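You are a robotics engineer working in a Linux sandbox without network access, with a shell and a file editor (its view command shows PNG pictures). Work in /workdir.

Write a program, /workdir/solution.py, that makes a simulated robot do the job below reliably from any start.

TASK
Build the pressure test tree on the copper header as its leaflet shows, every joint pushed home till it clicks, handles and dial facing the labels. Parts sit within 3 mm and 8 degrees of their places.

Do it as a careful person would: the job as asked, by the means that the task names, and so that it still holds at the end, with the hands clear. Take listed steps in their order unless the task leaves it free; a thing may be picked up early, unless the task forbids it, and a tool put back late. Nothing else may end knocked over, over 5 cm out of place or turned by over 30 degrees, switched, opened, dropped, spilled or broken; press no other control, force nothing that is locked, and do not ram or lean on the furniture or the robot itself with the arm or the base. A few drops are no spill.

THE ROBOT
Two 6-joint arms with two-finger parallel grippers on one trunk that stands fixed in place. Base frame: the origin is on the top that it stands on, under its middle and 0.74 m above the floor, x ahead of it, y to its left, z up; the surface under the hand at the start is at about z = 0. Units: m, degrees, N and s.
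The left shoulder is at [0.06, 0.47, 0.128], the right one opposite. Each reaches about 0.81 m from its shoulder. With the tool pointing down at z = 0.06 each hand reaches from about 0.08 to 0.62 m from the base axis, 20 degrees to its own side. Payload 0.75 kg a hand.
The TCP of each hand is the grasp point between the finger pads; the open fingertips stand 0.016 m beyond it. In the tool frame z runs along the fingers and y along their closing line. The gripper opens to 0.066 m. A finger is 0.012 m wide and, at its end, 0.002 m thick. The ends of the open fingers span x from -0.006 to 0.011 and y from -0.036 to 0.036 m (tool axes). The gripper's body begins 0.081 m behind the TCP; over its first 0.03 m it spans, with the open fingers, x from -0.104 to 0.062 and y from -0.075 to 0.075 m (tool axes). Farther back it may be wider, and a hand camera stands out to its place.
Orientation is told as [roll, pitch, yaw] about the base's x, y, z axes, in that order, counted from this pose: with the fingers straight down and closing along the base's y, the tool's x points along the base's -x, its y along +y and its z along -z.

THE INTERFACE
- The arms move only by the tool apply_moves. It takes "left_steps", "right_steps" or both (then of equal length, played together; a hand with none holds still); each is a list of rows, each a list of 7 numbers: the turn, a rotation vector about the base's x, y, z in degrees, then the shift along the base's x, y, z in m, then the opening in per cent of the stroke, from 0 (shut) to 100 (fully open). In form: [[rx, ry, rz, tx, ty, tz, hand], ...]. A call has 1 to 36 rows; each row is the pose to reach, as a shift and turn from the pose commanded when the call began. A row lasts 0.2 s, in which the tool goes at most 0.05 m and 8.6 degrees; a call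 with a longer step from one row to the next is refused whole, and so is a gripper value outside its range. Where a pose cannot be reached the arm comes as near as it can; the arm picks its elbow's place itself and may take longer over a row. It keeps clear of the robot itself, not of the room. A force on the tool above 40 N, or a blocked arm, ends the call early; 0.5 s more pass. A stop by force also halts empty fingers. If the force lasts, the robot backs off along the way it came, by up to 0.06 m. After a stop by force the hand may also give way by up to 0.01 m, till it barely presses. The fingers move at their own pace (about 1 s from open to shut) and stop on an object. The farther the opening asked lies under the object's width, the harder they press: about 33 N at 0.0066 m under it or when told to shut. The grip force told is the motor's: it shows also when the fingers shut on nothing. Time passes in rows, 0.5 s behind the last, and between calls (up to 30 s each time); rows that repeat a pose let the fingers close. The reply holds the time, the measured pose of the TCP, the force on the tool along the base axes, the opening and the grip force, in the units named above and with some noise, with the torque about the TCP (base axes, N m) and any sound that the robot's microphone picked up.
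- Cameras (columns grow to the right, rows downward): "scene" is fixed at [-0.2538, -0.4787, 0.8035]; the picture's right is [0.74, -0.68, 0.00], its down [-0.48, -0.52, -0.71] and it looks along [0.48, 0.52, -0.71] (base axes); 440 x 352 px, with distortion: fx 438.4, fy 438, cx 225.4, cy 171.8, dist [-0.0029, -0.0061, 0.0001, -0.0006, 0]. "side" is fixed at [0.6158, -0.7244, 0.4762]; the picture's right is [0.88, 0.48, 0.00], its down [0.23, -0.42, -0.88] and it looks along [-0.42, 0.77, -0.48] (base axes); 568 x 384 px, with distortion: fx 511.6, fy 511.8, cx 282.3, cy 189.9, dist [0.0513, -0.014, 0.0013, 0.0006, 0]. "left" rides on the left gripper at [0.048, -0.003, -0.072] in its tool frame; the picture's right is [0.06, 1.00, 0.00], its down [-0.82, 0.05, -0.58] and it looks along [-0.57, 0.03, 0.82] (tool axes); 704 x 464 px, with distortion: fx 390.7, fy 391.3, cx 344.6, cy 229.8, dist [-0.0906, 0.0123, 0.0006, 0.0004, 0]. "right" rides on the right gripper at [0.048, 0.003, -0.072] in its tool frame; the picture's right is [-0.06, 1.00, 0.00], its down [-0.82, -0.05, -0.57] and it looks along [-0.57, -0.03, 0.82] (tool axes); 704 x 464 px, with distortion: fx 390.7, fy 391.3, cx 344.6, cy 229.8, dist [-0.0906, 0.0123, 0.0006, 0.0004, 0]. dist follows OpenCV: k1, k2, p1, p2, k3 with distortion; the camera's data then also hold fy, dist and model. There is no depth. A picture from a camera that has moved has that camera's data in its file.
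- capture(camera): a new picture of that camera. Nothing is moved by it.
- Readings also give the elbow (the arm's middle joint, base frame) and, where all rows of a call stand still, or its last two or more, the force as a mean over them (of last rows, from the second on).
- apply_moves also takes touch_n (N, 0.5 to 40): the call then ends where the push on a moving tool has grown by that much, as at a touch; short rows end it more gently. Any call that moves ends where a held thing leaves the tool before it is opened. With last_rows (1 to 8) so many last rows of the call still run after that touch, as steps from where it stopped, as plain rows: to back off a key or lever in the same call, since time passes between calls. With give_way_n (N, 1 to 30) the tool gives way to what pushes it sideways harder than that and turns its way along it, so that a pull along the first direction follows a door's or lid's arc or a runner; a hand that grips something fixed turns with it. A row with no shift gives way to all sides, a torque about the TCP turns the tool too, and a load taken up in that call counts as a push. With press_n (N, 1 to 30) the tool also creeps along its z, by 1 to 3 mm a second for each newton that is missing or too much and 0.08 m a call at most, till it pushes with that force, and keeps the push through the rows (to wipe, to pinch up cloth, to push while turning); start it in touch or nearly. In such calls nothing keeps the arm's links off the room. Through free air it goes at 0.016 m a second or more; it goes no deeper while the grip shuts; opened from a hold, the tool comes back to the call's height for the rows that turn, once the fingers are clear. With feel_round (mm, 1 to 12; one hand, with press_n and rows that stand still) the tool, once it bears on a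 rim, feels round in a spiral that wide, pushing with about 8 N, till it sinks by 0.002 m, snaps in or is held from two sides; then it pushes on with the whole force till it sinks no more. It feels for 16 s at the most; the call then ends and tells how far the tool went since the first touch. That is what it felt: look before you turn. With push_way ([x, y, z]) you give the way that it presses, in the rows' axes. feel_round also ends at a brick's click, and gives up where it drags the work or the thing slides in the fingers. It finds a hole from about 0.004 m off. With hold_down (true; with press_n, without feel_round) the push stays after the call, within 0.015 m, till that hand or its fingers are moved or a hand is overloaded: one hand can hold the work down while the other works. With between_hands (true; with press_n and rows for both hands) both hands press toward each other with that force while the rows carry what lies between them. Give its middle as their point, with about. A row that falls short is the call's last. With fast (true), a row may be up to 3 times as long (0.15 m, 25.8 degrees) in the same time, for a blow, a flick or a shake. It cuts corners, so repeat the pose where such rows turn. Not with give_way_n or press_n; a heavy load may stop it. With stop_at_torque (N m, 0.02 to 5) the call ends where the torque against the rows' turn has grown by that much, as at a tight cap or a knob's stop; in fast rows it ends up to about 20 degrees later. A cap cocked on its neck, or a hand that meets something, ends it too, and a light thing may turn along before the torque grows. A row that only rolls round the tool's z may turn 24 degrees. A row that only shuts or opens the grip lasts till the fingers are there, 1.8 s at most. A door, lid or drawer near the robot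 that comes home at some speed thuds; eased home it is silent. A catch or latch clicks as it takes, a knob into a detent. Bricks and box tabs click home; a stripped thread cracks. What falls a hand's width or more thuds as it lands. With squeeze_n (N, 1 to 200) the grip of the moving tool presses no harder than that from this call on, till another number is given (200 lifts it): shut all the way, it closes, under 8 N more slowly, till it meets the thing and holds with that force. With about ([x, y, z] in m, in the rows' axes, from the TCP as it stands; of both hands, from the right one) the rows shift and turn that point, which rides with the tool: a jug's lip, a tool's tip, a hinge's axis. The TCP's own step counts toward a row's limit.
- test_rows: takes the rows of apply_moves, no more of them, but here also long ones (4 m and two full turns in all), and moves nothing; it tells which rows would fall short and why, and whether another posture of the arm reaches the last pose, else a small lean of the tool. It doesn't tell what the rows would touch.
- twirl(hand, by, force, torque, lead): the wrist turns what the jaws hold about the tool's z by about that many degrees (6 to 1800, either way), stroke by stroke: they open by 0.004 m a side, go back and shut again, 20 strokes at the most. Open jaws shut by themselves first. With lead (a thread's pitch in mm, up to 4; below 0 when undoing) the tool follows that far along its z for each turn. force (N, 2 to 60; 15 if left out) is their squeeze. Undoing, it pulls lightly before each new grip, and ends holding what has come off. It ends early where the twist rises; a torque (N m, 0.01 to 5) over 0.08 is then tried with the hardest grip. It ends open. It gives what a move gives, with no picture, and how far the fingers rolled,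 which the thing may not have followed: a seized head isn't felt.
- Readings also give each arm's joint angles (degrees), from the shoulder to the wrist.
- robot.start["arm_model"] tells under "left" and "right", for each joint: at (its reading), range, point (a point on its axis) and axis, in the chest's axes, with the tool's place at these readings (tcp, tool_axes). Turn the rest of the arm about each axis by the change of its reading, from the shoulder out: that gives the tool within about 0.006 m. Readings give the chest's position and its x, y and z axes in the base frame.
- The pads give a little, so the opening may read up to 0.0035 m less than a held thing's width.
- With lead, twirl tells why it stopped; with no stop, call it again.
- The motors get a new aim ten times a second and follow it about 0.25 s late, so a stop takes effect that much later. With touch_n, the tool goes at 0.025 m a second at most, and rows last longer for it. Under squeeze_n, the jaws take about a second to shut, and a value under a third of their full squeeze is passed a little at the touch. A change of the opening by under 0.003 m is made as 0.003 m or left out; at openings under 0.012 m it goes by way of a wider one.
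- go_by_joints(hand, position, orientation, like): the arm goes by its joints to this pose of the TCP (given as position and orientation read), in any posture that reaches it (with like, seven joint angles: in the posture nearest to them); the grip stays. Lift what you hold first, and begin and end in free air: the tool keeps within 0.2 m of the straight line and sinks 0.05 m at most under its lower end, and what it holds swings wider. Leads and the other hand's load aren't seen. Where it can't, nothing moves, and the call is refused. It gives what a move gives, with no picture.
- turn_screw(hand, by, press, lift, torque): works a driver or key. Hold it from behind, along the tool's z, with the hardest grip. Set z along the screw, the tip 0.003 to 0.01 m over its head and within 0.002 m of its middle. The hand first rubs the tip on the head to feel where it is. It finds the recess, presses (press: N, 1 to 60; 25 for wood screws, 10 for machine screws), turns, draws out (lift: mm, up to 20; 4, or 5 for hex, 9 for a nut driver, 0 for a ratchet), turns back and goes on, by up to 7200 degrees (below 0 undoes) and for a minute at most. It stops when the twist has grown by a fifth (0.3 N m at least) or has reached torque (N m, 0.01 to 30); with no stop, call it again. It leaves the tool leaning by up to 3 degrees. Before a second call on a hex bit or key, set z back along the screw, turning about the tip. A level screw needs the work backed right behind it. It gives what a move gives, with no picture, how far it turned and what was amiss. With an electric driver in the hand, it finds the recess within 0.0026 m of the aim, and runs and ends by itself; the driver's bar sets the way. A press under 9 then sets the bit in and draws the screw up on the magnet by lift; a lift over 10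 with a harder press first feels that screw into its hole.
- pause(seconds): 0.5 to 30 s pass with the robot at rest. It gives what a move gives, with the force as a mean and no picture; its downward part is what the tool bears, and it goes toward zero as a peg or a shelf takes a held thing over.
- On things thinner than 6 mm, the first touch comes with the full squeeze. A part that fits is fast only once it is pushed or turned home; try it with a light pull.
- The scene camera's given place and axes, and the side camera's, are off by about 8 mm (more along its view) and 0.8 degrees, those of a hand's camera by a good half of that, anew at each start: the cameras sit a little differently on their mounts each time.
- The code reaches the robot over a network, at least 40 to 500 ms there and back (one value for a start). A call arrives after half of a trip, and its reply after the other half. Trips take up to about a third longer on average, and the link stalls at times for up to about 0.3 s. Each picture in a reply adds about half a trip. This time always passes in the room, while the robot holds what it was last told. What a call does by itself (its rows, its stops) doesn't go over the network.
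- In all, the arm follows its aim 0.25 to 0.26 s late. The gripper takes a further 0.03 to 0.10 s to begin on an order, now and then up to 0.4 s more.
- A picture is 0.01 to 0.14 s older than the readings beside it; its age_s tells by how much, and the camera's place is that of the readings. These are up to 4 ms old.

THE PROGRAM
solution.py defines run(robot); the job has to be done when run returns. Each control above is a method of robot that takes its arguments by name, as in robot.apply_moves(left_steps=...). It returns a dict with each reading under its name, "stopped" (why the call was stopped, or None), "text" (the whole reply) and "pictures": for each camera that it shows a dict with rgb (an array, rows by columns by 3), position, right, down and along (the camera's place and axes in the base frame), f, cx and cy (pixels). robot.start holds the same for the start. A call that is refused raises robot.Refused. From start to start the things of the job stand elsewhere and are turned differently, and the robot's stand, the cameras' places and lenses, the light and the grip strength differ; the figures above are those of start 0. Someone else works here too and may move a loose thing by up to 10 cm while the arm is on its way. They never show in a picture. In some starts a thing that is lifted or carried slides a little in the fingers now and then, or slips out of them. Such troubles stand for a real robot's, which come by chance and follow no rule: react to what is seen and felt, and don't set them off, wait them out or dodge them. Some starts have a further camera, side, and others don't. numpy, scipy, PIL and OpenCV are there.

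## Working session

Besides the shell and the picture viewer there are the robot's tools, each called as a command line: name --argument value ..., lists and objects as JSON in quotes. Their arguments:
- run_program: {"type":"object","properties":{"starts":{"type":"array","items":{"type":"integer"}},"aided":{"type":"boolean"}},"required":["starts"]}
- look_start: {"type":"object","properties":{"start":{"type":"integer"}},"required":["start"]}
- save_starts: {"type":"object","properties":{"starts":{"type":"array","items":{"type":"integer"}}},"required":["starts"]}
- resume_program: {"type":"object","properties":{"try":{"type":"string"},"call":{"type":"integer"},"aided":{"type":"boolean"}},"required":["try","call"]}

Start 0 reads:
time_s: 0.0
left_position: [0.2886, 0.007, 0.2369]
left_orientation: [0.9, 0.4, -0.3]
left_wrist_force: [-0.9, 0.1, 0.4]
left_wrist_torque: [-0.01, 0.01, 0.01]
left_opening: 0.0661
left_grip_force: 0.2
left_joint angles: [63.7, 44.4, 0.0, 18.7, 0.0, 118.0, 63.4]
left_elbow: [0.1721, 0.2441, 0.301]
right_position: [0.3049, -0.2866, 0.347]
right_orientation: [-0.5, 0.5, 0.1]
right_wrist_force: [0.0, 0.7, -0.6]
right_wrist_torque: [-0.01, 0.0, -0.01]
right_opening: 0.0661
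right_grip_force: 0.1
right_joint angles: [36.9, -5.4, 0.0, 73.0, 0.0, 113.1, 36.7]
right_elbow: [0.0849, -0.4508, 0.4318]
chest position: [0.0, -0.0, 0.128]
chest axes: [[1.0, -0.0002, 0.0], [0.0002, 1.0, 0.0], [0.0, 0.0, 1.0]]
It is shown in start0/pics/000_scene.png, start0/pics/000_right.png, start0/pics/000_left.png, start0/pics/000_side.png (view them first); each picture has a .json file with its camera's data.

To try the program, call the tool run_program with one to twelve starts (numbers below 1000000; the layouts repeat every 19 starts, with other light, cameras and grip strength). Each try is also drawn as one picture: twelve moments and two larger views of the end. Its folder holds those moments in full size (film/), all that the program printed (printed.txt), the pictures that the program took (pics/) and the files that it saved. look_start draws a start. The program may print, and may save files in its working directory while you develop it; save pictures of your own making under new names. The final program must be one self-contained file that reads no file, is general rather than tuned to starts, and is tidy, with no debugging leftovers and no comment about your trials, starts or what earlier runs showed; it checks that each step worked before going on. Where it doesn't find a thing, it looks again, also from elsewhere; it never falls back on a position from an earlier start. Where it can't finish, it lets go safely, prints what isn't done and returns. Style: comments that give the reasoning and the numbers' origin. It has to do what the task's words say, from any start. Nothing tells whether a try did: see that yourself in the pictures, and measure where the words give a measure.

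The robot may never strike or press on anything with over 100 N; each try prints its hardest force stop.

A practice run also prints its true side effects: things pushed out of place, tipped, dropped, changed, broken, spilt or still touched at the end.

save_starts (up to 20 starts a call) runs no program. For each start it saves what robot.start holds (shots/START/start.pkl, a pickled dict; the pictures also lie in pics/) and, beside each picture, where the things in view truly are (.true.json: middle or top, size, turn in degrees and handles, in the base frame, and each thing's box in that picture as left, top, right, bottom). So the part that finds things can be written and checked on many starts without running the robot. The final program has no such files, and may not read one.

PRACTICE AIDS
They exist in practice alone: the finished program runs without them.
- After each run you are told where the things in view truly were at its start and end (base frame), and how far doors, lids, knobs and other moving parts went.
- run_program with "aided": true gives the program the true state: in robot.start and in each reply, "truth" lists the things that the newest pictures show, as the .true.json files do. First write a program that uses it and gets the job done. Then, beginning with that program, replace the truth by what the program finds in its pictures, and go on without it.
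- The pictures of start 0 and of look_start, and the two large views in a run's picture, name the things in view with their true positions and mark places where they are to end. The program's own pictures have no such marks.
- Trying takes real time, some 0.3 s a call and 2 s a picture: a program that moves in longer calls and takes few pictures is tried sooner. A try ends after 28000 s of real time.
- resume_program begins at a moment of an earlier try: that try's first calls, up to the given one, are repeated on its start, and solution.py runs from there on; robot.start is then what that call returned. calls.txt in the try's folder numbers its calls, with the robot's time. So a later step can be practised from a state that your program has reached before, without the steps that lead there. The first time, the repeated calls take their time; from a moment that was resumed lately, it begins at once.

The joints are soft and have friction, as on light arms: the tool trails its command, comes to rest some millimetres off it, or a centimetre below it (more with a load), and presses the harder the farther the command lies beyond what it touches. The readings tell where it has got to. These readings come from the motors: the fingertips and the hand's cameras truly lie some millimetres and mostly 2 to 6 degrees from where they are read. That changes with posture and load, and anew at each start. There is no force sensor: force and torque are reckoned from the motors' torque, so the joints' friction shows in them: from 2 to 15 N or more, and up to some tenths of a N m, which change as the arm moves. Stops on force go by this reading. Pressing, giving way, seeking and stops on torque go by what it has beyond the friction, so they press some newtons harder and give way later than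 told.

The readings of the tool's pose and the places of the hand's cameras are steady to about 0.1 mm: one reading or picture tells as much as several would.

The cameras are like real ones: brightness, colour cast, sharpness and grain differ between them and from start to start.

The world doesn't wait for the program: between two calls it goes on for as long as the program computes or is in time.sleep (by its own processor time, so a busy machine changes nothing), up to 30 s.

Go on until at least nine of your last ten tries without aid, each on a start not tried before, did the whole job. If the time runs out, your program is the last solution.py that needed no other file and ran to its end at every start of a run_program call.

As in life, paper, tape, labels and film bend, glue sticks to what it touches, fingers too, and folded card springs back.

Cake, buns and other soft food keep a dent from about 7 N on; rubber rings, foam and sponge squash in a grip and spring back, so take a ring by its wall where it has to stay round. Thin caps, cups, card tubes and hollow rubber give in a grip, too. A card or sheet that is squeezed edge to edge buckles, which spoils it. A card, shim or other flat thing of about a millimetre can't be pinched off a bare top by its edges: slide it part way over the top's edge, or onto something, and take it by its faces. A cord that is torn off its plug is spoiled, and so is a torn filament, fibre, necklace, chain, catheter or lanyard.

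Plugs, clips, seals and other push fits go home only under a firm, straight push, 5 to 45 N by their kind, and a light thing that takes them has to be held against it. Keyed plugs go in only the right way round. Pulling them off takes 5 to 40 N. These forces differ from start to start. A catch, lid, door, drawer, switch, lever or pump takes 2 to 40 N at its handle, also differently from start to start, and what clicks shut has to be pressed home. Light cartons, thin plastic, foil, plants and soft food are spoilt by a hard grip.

```bash
cd /workdir; ls -laR . | head -50; for f in start0/pics/*.json; do echo $f; cat $f; echo; done; nproc; free -g; python3 -c "import cv2, numpy, scipy; print(cv2.__version__, numpy.__version__, scipy.__version__)"
```

```text
.:
total 16
drwxr-xr-x  4 agent agent 4096 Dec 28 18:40 .
drwxr-xr-x 22 root  root  4096 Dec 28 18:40 ..
drwxr-xr-x  2 agent agent 4096 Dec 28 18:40 pics
drwxr-xr-x  3 agent agent 4096 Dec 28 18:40 start0

./pics:
total 8
drwxr-xr-x 2 agent agent 4096 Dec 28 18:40 .
drwxr-xr-x 4 agent agent 4096 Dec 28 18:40 ..

./start0:
total 12
drwxr-xr-x 3 agent agent 4096 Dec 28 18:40 .
drwxr-xr-x 4 agent agent 4096 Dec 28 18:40 ..
drwxr-xr-x 2 agent agent 4096 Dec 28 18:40 pics

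./start0/pics:
total 1348
drwxr-xr-x 2 agent agent   4096 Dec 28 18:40 .
drwxr-xr-x 3 agent agent   4096 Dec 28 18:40 ..
-rw-r--r-- 1 agent agent    274 Jan  1  1970 000_left.json
-rw-r--r-- 1 agent agent 398645 Jan  1  1970 000_left.png
-rw-r--r-- 1 agent agent    278 Jan  1  1970 000_right.json
-rw-r--r-- 1 agent agent 352658 Jan  1  1970 000_right.png
-rw-r--r-- 1 agent agent    278 Jan  1  1970 000_scene.json
-rw-r--r-- 1 agent agent 278370 Jan  1  1970 000_scene.png
-rw-r--r-- 1 agent agent    275 Jan  1  1970 000_side.json
-rw-r--r-- 1 agent agent 319456 Jan  1  1970 000_side.png
start0/pics/000_left.json
{"position": [0.241, 0.0042, 0.3087], "right": [-0.0542, 0.9984, 0.016], "down": [0.8208, 0.0354, 0.5702], "along": [0.5687, 0.0441, -0.8214], "f": 390.7, "cx": 344.6, "cy": 229.8, "fy": 391.3, "dist": [-0.0906, 0.0123, 0.0006, 0.0004, 0], "model": "radial", "age_s": 0.017}
start0/pics/000_right.json
{"position": [0.258, -0.2824, 0.4191], "right": [0.0574, 0.9983, -0.0087], "down": [0.8218, -0.0423, 0.5683], "along": [0.5669, -0.0398, -0.8227], "f": 390.7, "cx": 344.6, "cy": 229.8, "fy": 391.3, "dist": [-0.0906, 0.0123, 0.0006, 0.0004, 0], "model": "radial", "age_s": 0.036}
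start0/pics/000_scene.json
{"position": [-0.2538, -0.4787, 0.8035], "right": [0.737, -0.6759, 0.0], "down": [-0.479, -0.5223, -0.7055], "along": [0.4768, 0.5199, -0.7087], "f": 438.4, "cx": 225.4, "cy": 171.8, "fy": 438.0, "dist": [-0.0029, -0.0061, 0.0001, -0.0006, 0], "model": "radial", "age_s": 0.093}
start0/pics/000_side.json
{"position": [0.6158, -0.7244, 0.4762], "right": [0.8778, 0.4791, 0.0], "down": [0.2314, -0.4241, -0.8755], "along": [-0.4194, 0.7685, -0.4831], "f": 511.6, "cx": 282.3, "cy": 189.9, "fy": 511.8, "dist": [0.0513, -0.014, 0.0013, 0.0006, 0], "model": "radial", "age_s": 0.091}
2
               total        used        free      shared  buff/cache   available
Mem:               3           0           3           0           0           3
Swap:              0           0           0
4.12.0 2.3.5 1.16.1
```

View /workdir/start0/pics/000_scene.png

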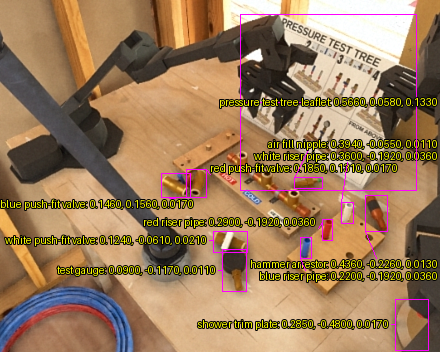

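View /workdir/start0/pics/000_right.png

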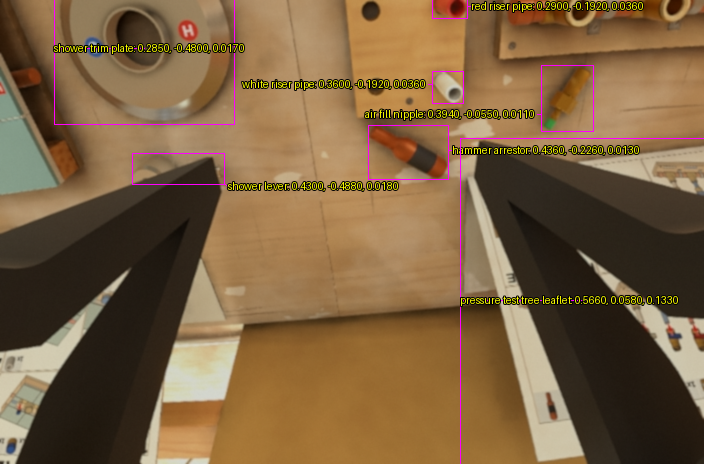

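View /workdir/start0/pics/000_left.png

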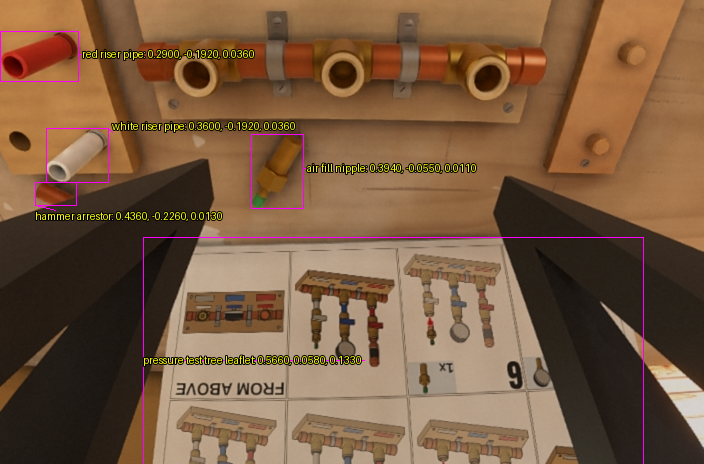

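View /workdir/start0/pics/000_side.png

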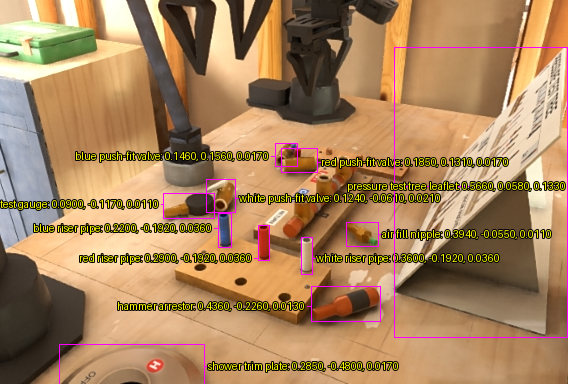

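save_starts --starts '[0,1,2,3,4,5,6,7,8,9,10,11,12,13,14,15,16,17,18]'

```text
shots/0: start.pkl, pics/000_scene.true.json, pics/000_right.true.json, pics/000_left.true.json, pics/000_side.true.json
shots/1: start.pkl, pics/000_scene.true.json, pics/000_right.true.json, pics/000_left.true.json, pics/000_side.true.json
shots/2: start.pkl, pics/000_scene.true.json, pics/000_right.true.json, pics/000_left.true.json, pics/000_side.true.json
shots/3: start.pkl, pics/000_scene.true.json, pics/000_right.true.json, pics/000_left.true.json, pics/000_side.true.json
shots/4: start.pkl, pics/000_scene.true.json, pics/000_right.true.json, pics/000_left.true.json, pics/000_side.true.json
shots/5: start.pkl, pics/000_scene.true.json, pics/000_right.true.json, pics/000_left.true.json, pics/000_side.true.json
shots/6: start.pkl, pics/000_scene.true.json, pics/000_right.true.json, pics/000_left.true.json, pics/000_side.true.json
shots/7: start.pkl, pics/000_scene.true.json, pics/000_right.true.json, pics/000_left.true.json, pics/000_side.true.json
shots/8: start.pkl, pics/000_scene.true.json, pics/000_right.true.json, pics/000_left.true.json, pics/000_side.true.json
shots/9: start.pkl, pics/000_scene.true.json, pics/000_right.true.json, pics/000_left.true.json, pics/000_side.true.json
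shots/10: start.pkl, pics/000_scene.true.json, pics/000_right.true.json, pics/000_left.true.json, pics/000_side.true.json
shots/11: start.pkl, pics/000_scene.true.json, pics/000_right.true.json, pics/000_left.true.json, pics/000_side.true.json
shots/12: start.pkl, pics/000_scene.true.json, pics/000_right.true.json, pics/000_left.true.json, pics/000_side.true.json
shots/13: start.pkl, pics/000_scene.true.json, pics/000_right.true.json, pics/000_left.true.json, pics/000_side.true.json
shots/14: start.pkl, pics/000_scene.true.json, pics/000_right.true.json, pics/000_left.true.json, pics/000_side.true.json
shots/15: start.pkl, pics/000_scene.true.json, pics/000_right.true.json, pics/000_left.true.json, pics/000_side.true.json
shots/16: start.pkl, pics/000_scene.true.json, pics/000_right.true.json, pics/000_left.true.json, pics/000_side.true.json
shots/17: start.pkl, pics/000_scene.true.json, pics/000_right.true.json, pics/000_left.true.json, pics/000_side.true.json
shots/18: start.pkl, pics/000_scene.true.json, pics/000_right.true.json, pics/000_left.true.json, pics/000_side.true.json
```

```bash
cd /workdir; ls shots/0 shots/0/pics; for c in scene right left side; do cat shots/0/pics/000_$c.true.json; echo; done; python3 -c "
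import pickle,pprint
d=pickle.load(open('shots/0/start.pkl','rb'))
for k,v in d.items():
    if k=='pictures':
        for c,p in v.items(): print(c,{kk:(vv.shape if kk=='rgb' else vv) for kk,vv in p.items()})
    else: print(k, v)
"
```

```text
shots/0:
pics
start.pkl

shots/0/pics:
000_left.json
000_left.png
000_left.true.json
000_right.json
000_right.png
000_right.true.json
000_scene.json
000_scene.png
000_scene.true.json
000_side.json
000_side.png
000_side.true.json
{"time_s": 0.0, "things": [{"name": "red riser pipe", "centre": [0.29, -0.192, 0.036], "size": [0.016, 0.016, 0.072], "yaw": -90.0, "tilt": 0, "foot_top_z": [0.0, 0.072], "box": [322, 219, 332, 240]}, {"name": "red push-fit valve", "centre": [0.185, 0.131, 0.017], "size": [0.042, 0.043, 0.07], "yaw": 128.0, "tilt": 90, "foot_top_z": [-0.009, 0.043], "box": [186, 169, 206, 197]}, {"name": "hammer arrestor", "centre": [0.436, -0.226, 0.013], "size": [0.026, 0.026, 0.098], "yaw": -33.0, "tilt": 91, "foot_top_z": [-0.005, 0.031], "box": [365, 195, 387, 231]}, {"name": "blue riser pipe", "centre": [0.22, -0.192, 0.036], "size": [0.016, 0.016, 0.072], "yaw": -90.0, "tilt": 0, "foot_top_z": [0.0, 0.072], "box": [300, 237, 311, 258]}, {"name": "blue push-fit valve", "centre": [0.146, 0.156, 0.017], "size": [0.042, 0.043, 0.07], "yaw": 13.0, "tilt": 90, "foot_top_z": [-0.009, 0.043], "box": [161, 173, 190, 197]}, {"name": "test gauge", "centre": [0.09, -0.117, 0.011], "size": [0.052, 0.022, 0.092], "yaw": 146.0, "tilt": 90, "foot_top_z": [0.0, 0.022], "box": [222, 249, 246, 291]}, {"name": "white riser pipe", "centre": [0.36, -0.192, 0.036], "size": [0.016, 0.016, 0.072], "yaw": -90.0, "tilt": 0, "foot_top_z": [0.0, 0.072], "box": [341, 202, 353, 223]}, {"name": "white push-fit valve", "centre": [0.124, -0.061, 0.021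], "size": [0.042, 0.043, 0.07], "yaw": -158.0, "tilt": 90, "foot_top_z": [-0.009, 0.05], "box": [213, 231, 247, 252]}, {"name": "air fill nipple", "centre": [0.394, -0.055, 0.011], "size": [0.025, 0.022, 0.069], "yaw": 58.0, "tilt": 84, "foot_top_z": [-0.003, 0.025], "box": [294, 177, 322, 188]}, {"name": "pressure test tree leaflet", "centre": [0.566, 0.058, 0.133], "size": [0.42, 0.193, 0.265], "yaw": -88.0, "tilt": 0, "foot_top_z": [0.0, 0.265], "box": [240, 14, 416, 190]}, {"name": "shower trim plate", "centre": [0.285, -0.48, 0.017], "size": [0.17, 0.17, 0.033], "yaw": -90.0, "tilt": 0, "foot_top_z": [0.0, 0.033], "box": [395, 299, 428, 350]}, {"name": "shower lever", "centre": [0.43, -0.488, 0.018], "size": [0.04, 0.105, 0.036], "yaw": 180.0, "tilt": 0, "foot_top_z": [0.0, 0.036]}]}
{"time_s": 0.0, "things": [{"name": "red riser pipe", "centre": [0.29, -0.192, 0.036], "size": [0.016, 0.016, 0.072], "yaw": -90.0, "tilt": 0, "foot_top_z": [0.0, 0.072], "box": [432, -7, 467, 18]}, {"name": "red push-fit valve", "centre": [0.185, 0.131, 0.017], "size": [0.042, 0.043, 0.07], "yaw": 128.0, "tilt": 90, "foot_top_z": [-0.009, 0.043]}, {"name": "hammer arrestor", "centre": [0.436, -0.226, 0.013], "size": [0.026, 0.026, 0.098], "yaw": -33.0, "tilt": 91, "foot_top_z": [-0.005, 0.031], "box": [368, 125, 448, 179]}, {"name": "blue riser pipe", "centre": [0.22, -0.192, 0.036], "size": [0.016, 0.016, 0.072], "yaw": -90.0, "tilt": 0, "foot_top_z": [0.0, 0.072]}, {"name": "blue push-fit valve", "centre": [0.146, 0.156, 0.017], "size": [0.042, 0.043, 0.07], "yaw": 13.0, "tilt": 90, "foot_top_z": [-0.009, 0.043]}, {"name": "test gauge", "centre": [0.09, -0.117, 0.011], "size": [0.052, 0.022, 0.092], "yaw": 146.0, "tilt": 90, "foot_top_z": [0.0, 0.022]}, {"name": "white riser pipe",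 "centre": [0.36, -0.192, 0.036], "size": [0.016, 0.016, 0.072], "yaw": -90.0, "tilt": 0, "foot_top_z": [0.0, 0.072], "box": [432, 71, 463, 103]}, {"name": "white push-fit valve", "centre": [0.124, -0.061, 0.021], "size": [0.042, 0.043, 0.07], "yaw": -158.0, "tilt": 90, "foot_top_z": [-0.009, 0.05]}, {"name": "air fill nipple", "centre": [0.394, -0.055, 0.011], "size": [0.025, 0.022, 0.069], "yaw": 58.0, "tilt": 84, "foot_top_z": [-0.003, 0.025], "box": [541, 65, 593, 131]}, {"name": "pressure test tree leaflet", "centre": [0.566, 0.058, 0.133], "size": [0.42, 0.193, 0.265], "yaw": -88.0, "tilt": 0, "foot_top_z": [0.0, 0.265], "box": [460, 138, 715, 465]}, {"name": "shower trim plate", "centre": [0.285, -0.48, 0.017], "size": [0.17, 0.17, 0.033], "yaw": -90.0, "tilt": 0, "foot_top_z": [0.0, 0.033], "box": [54, -23, 234, 124]}, {"name": "shower lever", "centre": [0.43, -0.488, 0.018], "size": [0.04, 0.105, 0.036], "yaw": 180.0, "tilt": 0, "foot_top_z": [0.0, 0.036], "box": [132, 153, 224, 184]}]}
{"time_s": 0.0, "things": [{"name": "red riser pipe", "centre": [0.29, -0.192, 0.036], "size": [0.016, 0.016, 0.072], "yaw": -90.0, "tilt": 0, "foot_top_z": [0.0, 0.072], "box": [0, 31, 78, 81]}, {"name": "red push-fit valve", "centre": [0.185, 0.131, 0.017], "size": [0.042, 0.043, 0.07], "yaw": 128.0, "tilt": 90, "foot_top_z": [-0.009, 0.043]}, {"name": "hammer arrestor", "centre": [0.436, -0.226, 0.013], "size": [0.026, 0.026, 0.098], "yaw": -33.0, "tilt": 91, "foot_top_z": [-0.005, 0.031], "box": [35, 182, 76, 205]}, {"name": "blue riser pipe", "centre": [0.22, -0.192, 0.036], "size": [0.016, 0.016, 0.072], "yaw": -90.0, "tilt": 0, "foot_top_z": [0.0, 0.072]}, {"name": "blue push-fit valve", "centre": [0.146, 0.156, 0.017], "size": [0.042, 0.043, 0.07], "yaw": 13.0, "tilt": 90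, "foot_top_z": [-0.009, 0.043]}, {"name": "test gauge", "centre": [0.09, -0.117, 0.011], "size": [0.052, 0.022, 0.092], "yaw": 146.0, "tilt": 90, "foot_top_z": [0.0, 0.022]}, {"name": "white riser pipe", "centre": [0.36, -0.192, 0.036], "size": [0.016, 0.016, 0.072], "yaw": -90.0, "tilt": 0, "foot_top_z": [0.0, 0.072], "box": [46, 128, 108, 182]}, {"name": "white push-fit valve", "centre": [0.124, -0.061, 0.021], "size": [0.042, 0.043, 0.07], "yaw": -158.0, "tilt": 90, "foot_top_z": [-0.009, 0.05]}, {"name": "air fill nipple", "centre": [0.394, -0.055, 0.011], "size": [0.025, 0.022, 0.069], "yaw": 58.0, "tilt": 84, "foot_top_z": [-0.003, 0.025], "box": [251, 134, 303, 208]}, {"name": "pressure test tree leaflet", "centre": [0.566, 0.058, 0.133], "size": [0.42, 0.193, 0.265], "yaw": -88.0, "tilt": 0, "foot_top_z": [0.0, 0.265], "box": [143, 237, 643, 480]}, {"name": "shower trim plate", "centre": [0.285, -0.48, 0.017], "size": [0.17, 0.17, 0.033], "yaw": -90.0, "tilt": 0, "foot_top_z": [0.0, 0.033]}, {"name": "shower lever", "centre": [0.43, -0.488, 0.018], "size": [0.04, 0.105, 0.036], "yaw": 180.0, "tilt": 0, "foot_top_z": [0.0, 0.036]}]}
{"time_s": 0.0, "things": [{"name": "red riser pipe", "centre": [0.29, -0.192, 0.036], "size": [0.016, 0.016, 0.072], "yaw": -90.0, "tilt": 0, "foot_top_z": [0.0, 0.072], "box": [258, 225, 269, 260]}, {"name": "red push-fit valve", "centre": [0.185, 0.131, 0.017], "size": [0.042, 0.043, 0.07], "yaw": 128.0, "tilt": 90, "foot_top_z": [-0.009, 0.043], "box": [281, 148, 317, 172]}, {"name": "hammer arrestor", "centre": [0.436, -0.226, 0.013], "size": [0.026, 0.026, 0.098], "yaw": -33.0, "tilt": 91, "foot_top_z": [-0.005, 0.031], "box": [311, 286, 380, 321]}, {"name": "blue riser pipe", "centre": [0.22, -0.192, 0.036], "size": [0.016, 0.016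, 0.072], "yaw": -90.0, "tilt": 0, "foot_top_z": [0.0, 0.072], "box": [218, 213, 231, 247]}, {"name": "blue push-fit valve", "centre": [0.146, 0.156, 0.017], "size": [0.042, 0.043, 0.07], "yaw": 13.0, "tilt": 90, "foot_top_z": [-0.009, 0.043], "box": [275, 143, 297, 166]}, {"name": "test gauge", "centre": [0.09, -0.117, 0.011], "size": [0.052, 0.022, 0.092], "yaw": 146.0, "tilt": 90, "foot_top_z": [0.0, 0.022], "box": [163, 193, 214, 218]}, {"name": "white riser pipe", "centre": [0.36, -0.192, 0.036], "size": [0.016, 0.016, 0.072], "yaw": -90.0, "tilt": 0, "foot_top_z": [0.0, 0.072], "box": [301, 237, 312, 274]}, {"name": "white push-fit valve", "centre": [0.124, -0.061, 0.021], "size": [0.042, 0.043, 0.07], "yaw": -158.0, "tilt": 90, "foot_top_z": [-0.009, 0.05], "box": [206, 179, 235, 212]}, {"name": "air fill nipple", "centre": [0.394, -0.055, 0.011], "size": [0.025, 0.022, 0.069], "yaw": 58.0, "tilt": 84, "foot_top_z": [-0.003, 0.025], "box": [346, 222, 378, 246]}, {"name": "pressure test tree leaflet", "centre": [0.566, 0.058, 0.133], "size": [0.42, 0.193, 0.265], "yaw": -88.0, "tilt": 0, "foot_top_z": [0.0, 0.265], "box": [394, 47, 567, 337]}, {"name": "shower trim plate", "centre": [0.285, -0.48, 0.017], "size": [0.17, 0.17, 0.033], "yaw": -90.0, "tilt": 0, "foot_top_z": [0.0, 0.033], "box": [59, 344, 204, 387]}, {"name": "shower lever", "centre": [0.43, -0.488, 0.018], "size": [0.04, 0.105, 0.036], "yaw": 180.0, "tilt": 0, "foot_top_z": [0.0, 0.036]}]}
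stopped None
text time_s: 0.0
left_position: [0.2886, 0.007, 0.2369]
left_orientation: [0.9, 0.4, -0.3]
left_wrist_force: [-0.9, 0.1, 0.4]
left_wrist_torque: [-0.01, 0.01, 0.01]
left_opening: 0.0661
left_grip_force: 0.2
left_joint angles: [63.7, 44.4, 0.0, 18.7, 0.0, 118.0, 63.4]
left_elbow: [0.1721, 0.2441, 0.301]
right_position: [0.3049, -0.2866, 0.347]
right_orientation: [-0.5, 0.5, 0.1]
right_wrist_force: [0.0, 0.7, -0.6]
right_wrist_torque: [-0.01, 0.0, -0.01]
right_opening: 0.0661
right_grip_force: 0.1
right_joint angles: [36.9, -5.4, 0.0, 73.0, 0.0, 113.1, 36.7]
right_elbow: [0.0849, -0.4508, 0.4318]
chest position: [0.0, -0.0, 0.128]
chest axes: [[1.0, -0.0002, 0.0], [0.0002, 1.0, 0.0], [0.0, 0.0, 1.0]]
time_s 0.0
left_position [0.2886, 0.007, 0.2369]
left_orientation [0.9, 0.4, -0.3]
left_wrist_force [-0.9, 0.1, 0.4]
left_wrist_torque [-0.01, 0.01, 0.01]
left_opening 0.0661
left_grip_force 0.2
left_joint angles [63.7, 44.4, 0.0, 18.7, 0.0, 118.0, 63.4]
left_elbow [0.1721, 0.2441, 0.301]
right_position [0.3049, -0.2866, 0.347]
right_orientation [-0.5, 0.5, 0.1]
right_wrist_force [0.0, 0.7, -0.6]
right_wrist_torque [-0.01, 0.0, -0.01]
right_opening 0.0661
right_grip_force 0.1
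right_joint angles [36.9, -5.4, 0.0, 73.0, 0.0, 113.1, 36.7]
right_elbow [0.0849, -0.4508, 0.4318]
chest position [0.0, -0.0, 0.128]
chest axes [[1.0, -0.0002, 0.0], [0.0002, 1.0, 0.0], [0.0, 0.0, 1.0]]
scene {'position': array([-0.2538, -0.4787,  0.8035]), 'right': array([ 0.737 , -0.6759,  0.    ]), 'down': array([-0.479 , -0.5223, -0.7055]), 'along': array([ 0.4768,  0.5199, -0.7087]), 'f': 438.4, 'cx': 225.4, 'cy': 171.8, 'fy': 438.0, 'dist': array([-0.0029, -0.0061,  0.0001, -0.0006,  0.    ]), 'model': 'radial', 'age_s': 0.093, 'rgb': (352, 440, 3)}
right {'position': array([ 0.258 , -0.2824,  0.4191]), 'right': array([ 0.0574,  0.9983, -0.0087]), 'down': array([ 0.8218, -0.0423,  0.5683]), 'along': array([ 0.5669, -0.0398, -0.8227]), 'f': 390.7, 'cx': 344.6, 'cy': 229.8, 'fy': 391.3, 'dist': array([-0.0906,  0.0123,  0.0006,  0.0004,  0.    ]), 'model': 'radial', 'age_s': 0.036, 'rgb': (464, 704, 3)}
left {'position': array([0.241 , 0.0042, 0.3087]), 'right': array([-0.0542,  0.9984,  0.016 ]), 'down': array([0.8208, 0.0354, 0.5702]), 'along': array([ 0.5687,  0.0441, -0.8214]), 'f': 390.7, 'cx': 344.6, 'cy': 229.8, 'fy': 391.3, 'dist': array([-0.0906,  0.0123,  0.0006,  0.0004,  0.    ]), 'model': 'radial', 'age_s': 0.017, 'rgb': (464, 704, 3)}
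side {'position': array([ 0.6158, -0.7244,  0.4762]), 'right': array([0.8778, 0.4791, 0.    ]), 'down': array([ 0.2314, -0.4241, -0.8755]), 'along': array([-0.4194,  0.7685, -0.4831]), 'f': 511.6, 'cx': 282.3, 'cy': 189.9, 'fy': 511.8, 'dist': array([ 0.0513, -0.014 ,  0.0013,  0.0006,  0.    ]), 'model': 'radial', 'age_s': 0.091, 'rgb': (384, 568, 3)}
arm_model {'left': {'at': [63.74, 44.38, 0.0, 18.67, -0.01, 117.97, 63.39], 'range': [[-175.0, 175.0], [-104.0, 70.0], [0.0, 0.0], [2.0, 178.0], [-175.0, 175.0], [-105.0, 126.0], [-175.0, 175.0]], 'point': [[0.06, 0.47, -0.048], [0.06, 0.47, 0.0], [0.06, 0.47, 0.0], [0.1717, 0.2437, 0.1728], [0.2506, 0.0838, 0.2634], [0.29, 0.0039, 0.3088], [0.2892, 0.0055, 0.204]], 'axis': [[0.0, 0.0, -1.0], [0.8968, 0.4425, 0.0], [0.0, 0.0, 0.0], [0.8968, 0.4425, 0.0], [-0.3944, 0.7994, -0.4532], [0.8967, 0.4426, 0.0002], [0.0077, -0.0161, 0.9998]], 'slides': [False, False, False, False, False, False, False], 'tcp': [0.2886, 0.0071, 0.1091], 'tool_axes': [[-1.0, 0.0051, 0.007], [0.0052, 0.9999, 0.016], [-0.0069, 0.0161, -0.9998]]}, 'right': {'at': [36.89, -5.39, 0.0, 72.98, -0.04, 113.14, 36.69], 'range': [[-175.0, 175.0], [-104.0, 70.0], [0.0, 0.0], [2.0, 178.0], [-175.0, 175.0], [-105.0, 126.0], [-175.0, 175.0]], 'point': [[0.06, -0.47, -0.048], [0.06, -0.47, 0.0], [0.06, -0.47, 0.0], [0.0849, -0.4513, 0.3043], [0.2327, -0.3404, 0.3806], [0.3067, -0.2849, 0.4187], [0.3057, -0.2857, 0.314]], 'axis': [[0.0, 0.0, 1.0], [-0.6002, 0.7998, 0.0], [0.0, 0.0, 0.0], [-0.6002, 0.7998, 0.0], [0.7394, 0.5549, 0.3813], [-0.6, 0.8, -0.0007], [-0.0097, -0.0081, -0.9999]], 'slides': [False, False, False, False, False, False, False], 'tcp': [0.3048, -0.2865, 0.219], 'tool_axes': [[-1.0, -0.0024, 0.0089], [-0.0025, 1.0, -0.0081], [-0.0089, -0.0081, -0.9999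]]}}
```

```bash
cd /workdir; mkdir -p tmp; cat > tmp/mont.py <<'E'
import cv2,numpy as np,sys,os
def mont(files,cols,scale=1.0,labels=None):
    ims=[]
    for i,f in enumerate(files):
        im=cv2.imread(f) if isinstance(f,str) else f
        if im is None: continue
        im=cv2.resize(im,None,fx=scale,fy=scale,interpolation=cv2.INTER_CUBIC if scale>1 else cv2.INTER_AREA)
        lab=labels[i] if labels else (f[-30:] if isinstance(f,str) else str(i))
        cv2.putText(im,lab,(3,14),0,0.5,(0,0,0),3);cv2.putText(im,lab,(3,14),0,0.5,(255,255,255),1)
        ims.append(im)
    h=max(i.shape[0] for i in ims);w=max(i.shape[1] for i in ims)
    rows=(len(ims)+cols-1)//cols
    M=np.zeros((rows*h,cols*w,3),np.uint8)
    for k,im in enumerate(ims): M[(k//cols)*h:(k//cols)*h+im.shape[0],(k%cols)*w:(k%cols)*w+im.shape[1]]=im
    return M
if __name__=='__main__':
    cv2.imwrite(sys.argv[1],mont(sys.argv[4:],int(sys.argv[2]),float(sys.argv[3])))
E
python3 tmp/mont.py tmp/m1.png 4 1 $(for i in 0 1 2 3 4 5 6 7 8 9 10 11; do echo shots/$i/pics/000_scene.png; done)
python3 tmp/mont.py tmp/m2.png 4 1 $(for i in 12 13 14 15 16 17 18; do echo shots/$i/pics/000_scene.png; done)
python3 - <<'E'
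import json,pickle,glob
for s in range(19):
    d=pickle.load(open(f'shots/{s}/start.pkl','rb'))
    print('==',s,list(d['pictures']),d['left_position'],d['right_position'],d['chest position'],d['arm_model']['left']['point'][1],d['arm_model']['right']['point'][1])
    T={}
    for f in glob.glob(f'shots/{s}/pics/*.true.json'):
        for t in json.load(open(f))['things']: T[t['name']]=t
    print('; '.join(f"{n.replace(' push-fit','').replace(' riser','').replace('pressure test tree ','')} {t['centre']} {t['yaw']:.0f}/{t['tilt']}" for n,t in sorted(T.items())))
E
```

```text
== 0 ['scene', 'right', 'left', 'side'] [0.2886, 0.007, 0.2369] [0.3049, -0.2866, 0.347] [0.0, -0.0, 0.128] [0.06, 0.47, 0.0] [0.06, -0.47, 0.0]
air fill nipple [0.394, -0.055, 0.011] 58/84; blue valve [0.146, 0.156, 0.017] 13/90; blue pipe [0.22, -0.192, 0.036] -90/0; hammer arrestor [0.436, -0.226, 0.013] -33/91; leaflet [0.566, 0.058, 0.133] -88/0; red valve [0.185, 0.131, 0.017] 128/90; red pipe [0.29, -0.192, 0.036] -90/0; shower lever [0.43, -0.488, 0.018] 180/0; shower trim plate [0.285, -0.48, 0.017] -90/0; test gauge [0.09, -0.117, 0.011] 146/90; white valve [0.124, -0.061, 0.021] -158/90; white pipe [0.36, -0.192, 0.036] -90/0
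== 1 ['scene', 'right', 'left', 'side'] [0.3306, 0.1239, 0.266] [0.3251, -0.1379, 0.2723] [-0.0, -0.0, 0.128] [0.06, 0.47, 0.0] [0.06, -0.47, 0.0]
air fill nipple [0.409, 0.002, 0.011] 8/84; blue valve [0.428, 0.106, 0.02] 10/90; blue pipe [0.22, -0.092, 0.036] -90/0; hammer arrestor [0.12, 0.081, 0.013] -141/91; leaflet [0.575, 0.07, 0.133] -88/0; red valve [0.21, 0.029, 0.017] -36/90; red pipe [0.29, -0.092, 0.036] -90/0; shower lever [0.43, -0.388, 0.018] 180/0; shower trim plate [0.285, -0.38, 0.017] -90/0; test gauge [0.281, -0.265, 0.011] 81/90; white valve [0.328, 0.381, 0.017] -173/90; white pipe [0.36, -0.092, 0.036] -90/0
== 2 ['scene', 'right', 'left', 'side'] [0.3727, 0.2898, 0.2397] [0.3464, -0.0668, 0.2371] [-0.0, -0.0001, 0.128] [0.06, 0.47, 0.0] [0.06, -0.47, 0.0]
air fill nipple [0.421, 0.088, 0.011] -44/84; blue valve [0.078, 0.21, 0.02] 138/90; blue pipe [0.22, 0.008, 0.036] -90/0; hammer arrestor [0.408, -0.128, 0.013] -176/90; leaflet [0.589, 0.2, 0.133] -90/0; red valve [0.399, 0.439, 0.02] -164/90; red pipe [0.29, 0.008, 0.036] -90/0; shower lever [0.43, -0.288, 0.018] 180/0; shower trim plate [0.285, -0.28, 0.017] -90/0; test gauge [0.168, 0.143, 0.011] -49/90; white valve [0.106, 0.277, 0.02] -169/90; white pipe [0.36, 0.008, 0.036] -90/0
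== 3 ['scene', 'right', 'left', 'side'] [0.3344, 0.1114, 0.2377] [0.311, -0.1671, 0.2391] [-0.0001, 0.0, 0.128] [0.06, 0.47, 0.0] [0.06, -0.47, 0.0]
air fill nipple [0.079, -0.128, 0.011] -20/84; blue valve [0.342, 0.313, 0.018] -63/90; blue pipe [0.22, -0.142, 0.036] -90/0; hammer arrestor [0.402, 0.029, 0.013] 176/90; leaflet [0.589, 0.05, 0.133] -90/0; red valve [0.429, -0.015, 0.019] 124/90; red pipe [0.29, -0.142, 0.036] -90/0; shower lever [0.43, -0.437, 0.018] 180/0; shower trim plate [0.285, -0.43, 0.017] -90/0; test gauge [0.221, -0.275, 0.011] -58/90; white valve [0.137, 0.34, 0.02] 158/90; white pipe [0.36, -0.142, 0.036] -90/0
== 4 ['scene', 'right', 'left', 'side'] [0.2814, 0.0624, 0.2727] [0.2927, -0.198, 0.2828] [0.0, 0.0002, 0.1281] [0.06, 0.47, 0.0] [0.06, -0.47, 0.0]
air fill nipple [0.402, -0.07, 0.011] -93/84; blue valve [0.416, 0.143, 0.02] -90/101; blue pipe [0.22, -0.242, 0.036] -90/0; hammer arrestor [0.422, -0.13, 0.013] 121/91; leaflet [0.589, -0.05, 0.133] -90/0; red valve [0.158, 0.093, 0.017] -7/90; red pipe [0.29, -0.242, 0.036] -90/0; shower trim plate [0.285, -0.53, 0.017] -90/0; test gauge [0.261, -0.381, 0.011] -56/90; white valve [0.179, -0.075, 0.017] 2/90; white pipe [0.36, -0.242, 0.036] -90/0
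== 5 ['scene', 'right', 'left', 'side'] [0.2858, 0.0374, 0.2666] [0.3169, -0.2735, 0.3196] [-0.0001, -0.0, 0.128] [0.06, 0.47, 0.0] [0.06, -0.47, 0.0]
air fill nipple [0.215, -0.055, 0.011] 20/84; blue valve [0.252, 0.215, 0.029] -25/90; blue pipe [0.22, -0.192, 0.036] -90/0; hammer arrestor [0.175, -0.305, 0.013] -78/91; leaflet [0.589, 0.0, 0.133] -90/0; red valve [0.409, 0.302, 0.02] 86/90; red pipe [0.29, -0.192, 0.036] -90/0; shower lever [0.43, -0.488, 0.018] 180/0; shower trim plate [0.285, -0.48, 0.017] -90/0; test gauge [0.333, -0.325, 0.011] -100/90; white valve [0.413, 0.058, 0.02] -110/90; white pipe [0.36, -0.192, 0.036] -90/0
== 6 ['scene', 'right', 'left', 'side'] [0.3497, 0.0445, 0.2366] [0.2926, -0.1977, 0.2681] [0.0, 0.0001, 0.1279] [0.06, 0.47, 0.0] [0.06, -0.47, 0.0]
air fill nipple [0.218, -0.012, 0.011] 166/84; blue valve [0.106, 0.27, 0.02] 122/90; blue pipe [0.22, -0.142, 0.036] -90/0; hammer arrestor [0.34, -0.272, 0.013] 141/90; leaflet [0.574, 0.045, 0.133] -90/0; red valve [0.167, 0.1, 0.02] 54/90; red pipe [0.29, -0.142, 0.036] -90/0; shower lever [0.43, -0.438, 0.018] 180/0; shower trim plate [0.285, -0.43, 0.017] -90/0; test gauge [0.254, -0.282, 0.011] 7/90; white valve [0.402, 0.251, 0.02] 179/90; white pipe [0.36, -0.142, 0.036] -90/0
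== 7 ['scene', 'right', 'left', 'side'] [0.3284, 0.1282, 0.238] [0.3094, -0.169, 0.2386] [0.0, 0.0, 0.128] [0.06, 0.47, 0.0] [0.06, -0.47, 0.0]
air fill nipple [0.128, 0.005, 0.011] 110/84; blue valve [0.24, 0.345, 0.026] 126/68; blue pipe [0.22, -0.092, 0.036] -90/0; hammer arrestor [0.097, -0.248, 0.013] -144/91; leaflet [0.536, 0.185, 0.133] -90/0; red valve [0.184, 0.077, 0.02] 107/90; red pipe [0.29, -0.092, 0.036] -90/0; shower lever [0.43, -0.388, 0.018] 180/0; shower trim plate [0.285, -0.38, 0.017] -90/0; test gauge [0.138, -0.106, 0.011] -54/90; white valve [0.085, 0.16, 0.02] 176/90; white pipe [0.36, -0.092, 0.036] -90/0
== 8 ['scene', 'right', 'left', 'side'] [0.3347, 0.1114, 0.238] [0.3017, -0.1837, 0.2639] [0.0, -0.0002, 0.128] [0.06, 0.47, 0.0] [0.06, -0.47, 0.0]
air fill nipple [0.183, -0.208, 0.011] 110/84; blue valve [0.087, 0.216, 0.02] -146/90; blue pipe [0.22, -0.092, 0.036] -90/0; hammer arrestor [0.144, -0.004, 0.013] 171/91; leaflet [0.541, 0.03, 0.133] -90/0; red valve [0.424, 0.299, 0.021] 9/90; red pipe [0.29, -0.092, 0.036] -90/0; shower lever [0.43, -0.388, 0.018] 180/0; shower trim plate [0.285, -0.38, 0.017] -90/0; test gauge [0.172, 0.151, 0.011] 142/90; white valve [0.385, 0.073, 0.017] 71/90; white pipe [0.36, -0.092, 0.036] -90/0
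== 9 ['scene', 'right', 'left', 'side'] [0.3297, 0.1246, 0.2378] [0.3308, -0.121, 0.2383] [-0.0001, 0.0002, 0.1282] [0.06, 0.47, 0.0] [0.06, -0.47, 0.0]
air fill nipple [0.411, -0.139, 0.011] 162/84; blue valve [0.2, 0.199, 0.017] 57/90; blue pipe [0.22, -0.092, 0.036] -90/0; hammer arrestor [0.204, -0.008, 0.013] -25/91; leaflet [0.575, 0.148, 0.133] -92/0; red valve [0.434, -0.013, 0.02] -16/90; red pipe [0.29, -0.092, 0.036] -90/0; shower lever [0.43, -0.388, 0.018] 180/0; shower trim plate [0.285, -0.38, 0.017] -90/0; test gauge [0.125, -0.182, 0.011] 38/90; white valve [0.421, 0.272, 0.017] 97/89; white pipe [0.36, -0.092, 0.036] -90/0
== 10 ['scene', 'right', 'left', 'side'] [0.3451, 0.0745, 0.2601] [0.3468, -0.2321, 0.2392] [0.0001, 0.0002, 0.1281] [0.06, 0.47, 0.0] [0.06, -0.47, 0.0]
air fill nipple [0.396, -0.092, 0.011] -11/84; blue valve [0.381, 0.155, 0.019] 131/90; blue pipe [0.22, -0.192, 0.036] -90/0; hammer arrestor [0.191, 0.039, 0.013] 49/91; leaflet [0.578, -0.027, 0.133] -88/0; red valve [0.392, 0.317, 0.02] 36/90; red pipe [0.29, -0.192, 0.036] -90/0; shower lever [0.43, -0.488, 0.018] 180/0; shower trim plate [0.285, -0.48, 0.017] -90/0; test gauge [0.37, 0.034, 0.011] 20/90; white valve [0.121, 0.197, 0.017] 118/90; white pipe [0.36, -0.192, 0.036] -90/0
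== 11 ['scene', 'right', 'left', 'side'] [0.3466, 0.0614, 0.2368] [0.3033, -0.1808, 0.2681] [-0.0001, -0.0, 0.128] [0.06, 0.47, 0.0] [0.06, -0.47, 0.0]
air fill nipple [0.316, -0.283, 0.011] 17/84; blue valve [0.197, 0.31, 0.017] -94/90; blue pipe [0.22, -0.142, 0.036] -90/0; hammer arrestor [0.447, -0.204, 0.013] 12/91; leaflet [0.589, 0.05, 0.133] -90/0; red valve [0.266, 0.307, 0.019] -112/90; red pipe [0.29, -0.142, 0.036] -90/0; shower lever [0.43, -0.438, 0.018] 180/0; shower trim plate [0.285, -0.43, 0.017] -90/0; test gauge [0.417, 0.088, 0.011] 173/90; white valve [0.218, 0.105, 0.02] -11/90; white pipe [0.36, -0.142, 0.036] -90/0
== 12 ['scene', 'right', 'left', 'side'] [0.3442, 0.0761, 0.2371] [0.3236, -0.2649, 0.2887] [-0.0003, -0.0, 0.128] [0.06, 0.47, 0.0] [0.06, -0.47, 0.0]
air fill nipple [0.469, -0.202, 0.011] 99/84; blue valve [0.215, 0.063, 0.029] 38/110; blue pipe [0.22, -0.192, 0.036] -90/0; hammer arrestor [0.379, 0.041, 0.013] 147/90; leaflet [0.564, 0.072, 0.133] -87/0; red valve [0.342, 0.308, 0.017] 123/90; red pipe [0.29, -0.192, 0.036] -90/0; shower lever [0.43, -0.488, 0.018] 180/0; shower trim plate [0.285, -0.48, 0.017] -90/0; test gauge [0.178, -0.316, 0.011] -127/90; white valve [0.437, -0.066, 0.02] -47/90; white pipe [0.36, -0.192, 0.036] -90/0
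== 13 ['scene', 'right', 'left', 'side'] [0.3188, 0.1512, 0.2386] [0.3231, -0.1417, 0.2389] [0.0001, 0.0002, 0.1278] [0.06, 0.47, 0.0] [0.06, -0.47, 0.0]
air fill nipple [0.129, 0.121, 0.011] 30/84; blue valve [0.41, 0.3, 0.019] 160/90; blue pipe [0.22, -0.092, 0.036] -90/0; hammer arrestor [0.147, -0.208, 0.013] 145/91; leaflet [0.589, 0.1, 0.133] -90/0; red valve [0.423, 0.167, 0.02] 32/90; red pipe [0.29, -0.092, 0.036] -90/0; shower lever [0.43, -0.388, 0.018] 180/0; shower trim plate [0.285, -0.38, 0.017] -90/0; test gauge [0.3, -0.22, 0.011] -56/90; white valve [0.144, 0.276, 0.02] -93/90; white pipe [0.36, -0.092, 0.036] -90/0
== 14 ['scene', 'right', 'left', 'side'] [0.2864, 0.031, 0.2373] [0.3127, -0.2768, 0.2658] [-0.0001, 0.0001, 0.1279] [0.06, 0.47, 0.0] [0.06, -0.47, 0.0]
air fill nipple [0.407, -0.041, 0.011] 144/84; blue valve [0.397, 0.086, 0.02] -178/90; blue pipe [0.22, -0.242, 0.036] -90/0; hammer arrestor [0.143, -0.245, 0.013] -179/91; leaflet [0.585, -0.053, 0.133] -91/0; red valve [0.455, -0.162, 0.02] -24/90; red pipe [0.29, -0.242, 0.036] -90/0; shower lever [0.43, -0.538, 0.018] 180/0; shower trim plate [0.285, -0.53, 0.017] -90/0; test gauge [0.418, -0.343, 0.011] 83/90; white valve [0.206, 0.063, 0.017] -46/90; white pipe [0.36, -0.242, 0.036] -90/0
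== 15 ['scene', 'right', 'left', 'side'] [0.3448, 0.0725, 0.2372] [0.3274, -0.2585, 0.2395] [-0.0, -0.0, 0.1281] [0.06, 0.47, 0.0] [0.06, -0.47, 0.0]
air fill nipple [0.405, -0.097, 0.011] 42/84; blue valve [0.211, -0.099, 0.023] 162/69; blue pipe [0.22, -0.192, 0.036] -90/0; hammer arrestor [0.424, 0.014, 0.013] 14/90; leaflet [0.568, 0.059, 0.133] -93/0; red valve [0.206, 0.259, 0.017] -48/90; red pipe [0.29, -0.192, 0.036] -90/0; shower lever [0.43, -0.487, 0.018] 180/0; shower trim plate [0.285, -0.48, 0.017] -90/0; test gauge [0.514, -0.306, 0.011] -11/90; white valve [0.17, 0.162, 0.021] -136/90; white pipe [0.36, -0.192, 0.036] -90/0
== 16 ['scene', 'right', 'left', 'side'] [0.3972, 0.4696, 0.2979] [0.3613, -0.3901, 0.303] [-0.0, -0.0001, 0.1279] [0.06, 0.47, 0.0] [0.06, -0.47, 0.0]
air fill nipple [0.323, -0.384, 0.011] -109/84; blue valve [0.18, 0.141, 0.019] 6/90; blue pipe [0.22, -0.242, 0.036] -90/0; hammer arrestor [0.167, -0.366, 0.013] 74/91; red valve [0.419, 0.117, 0.021] -13/90; red pipe [0.29, -0.242, 0.036] -90/0; shower lever [0.43, -0.538, 0.018] 180/0; shower trim plate [0.285, -0.53, 0.017] -90/0; test gauge [0.151, -0.244, 0.011] -22/90; white valve [0.153, -0.022, 0.02] 81/90; white pipe [0.36, -0.242, 0.036] -90/0
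== 17 ['scene', 'right', 'left', 'side'] [0.3257, 0.136, 0.2767] [0.3277, -0.1305, 0.2387] [0.0002, 0.0002, 0.1281] [0.06, 0.47, 0.0] [0.06, -0.47, 0.0]
air fill nipple [0.158, 0.147, 0.011] -81/84; blue valve [0.447, 0.067, 0.017] -33/90; blue pipe [0.22, -0.092, 0.036] -90/0; hammer arrestor [0.13, -0.166, 0.013] 140/91; leaflet [0.569, 0.102, 0.133] -86/0; red valve [0.25, 0.433, 0.02] 58/90; red pipe [0.29, -0.092, 0.036] -90/0; shower lever [0.43, -0.388, 0.018] 180/0; shower trim plate [0.285, -0.38, 0.017] -90/0; test gauge [0.447, -0.229, 0.011] -129/90; white valve [0.323, 0.286, 0.029] 9/90; white pipe [0.36, -0.092, 0.036] -90/0
== 18 ['scene', 'right', 'left', 'side'] [0.3955, 0.4708, 0.2035] [0.3086, -0.4488, 0.3628] [0.0001, -0.0001, 0.128] [0.06, 0.47, 0.0] [0.06, -0.47, 0.0]
air fill nipple [0.166, -0.296, 0.011] 165/84; blue valve [0.22, 0.078, 0.02] 1/90; blue pipe [0.22, -0.242, 0.036] -90/0; hammer arrestor [0.429, -0.3, 0.013] -36/91; red valve [0.4, -0.07, 0.02] 138/90; red pipe [0.29, -0.242, 0.036] -90/0; shower lever [0.43, -0.538, 0.018] 180/0; shower trim plate [0.285, -0.53, 0.017] -90/0; test gauge [0.148, -0.079, 0.011] 162/90; white valve [0.373, 0.087, 0.021] 68/90; white pipe [0.36, -0.242, 0.036] -90/0
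```

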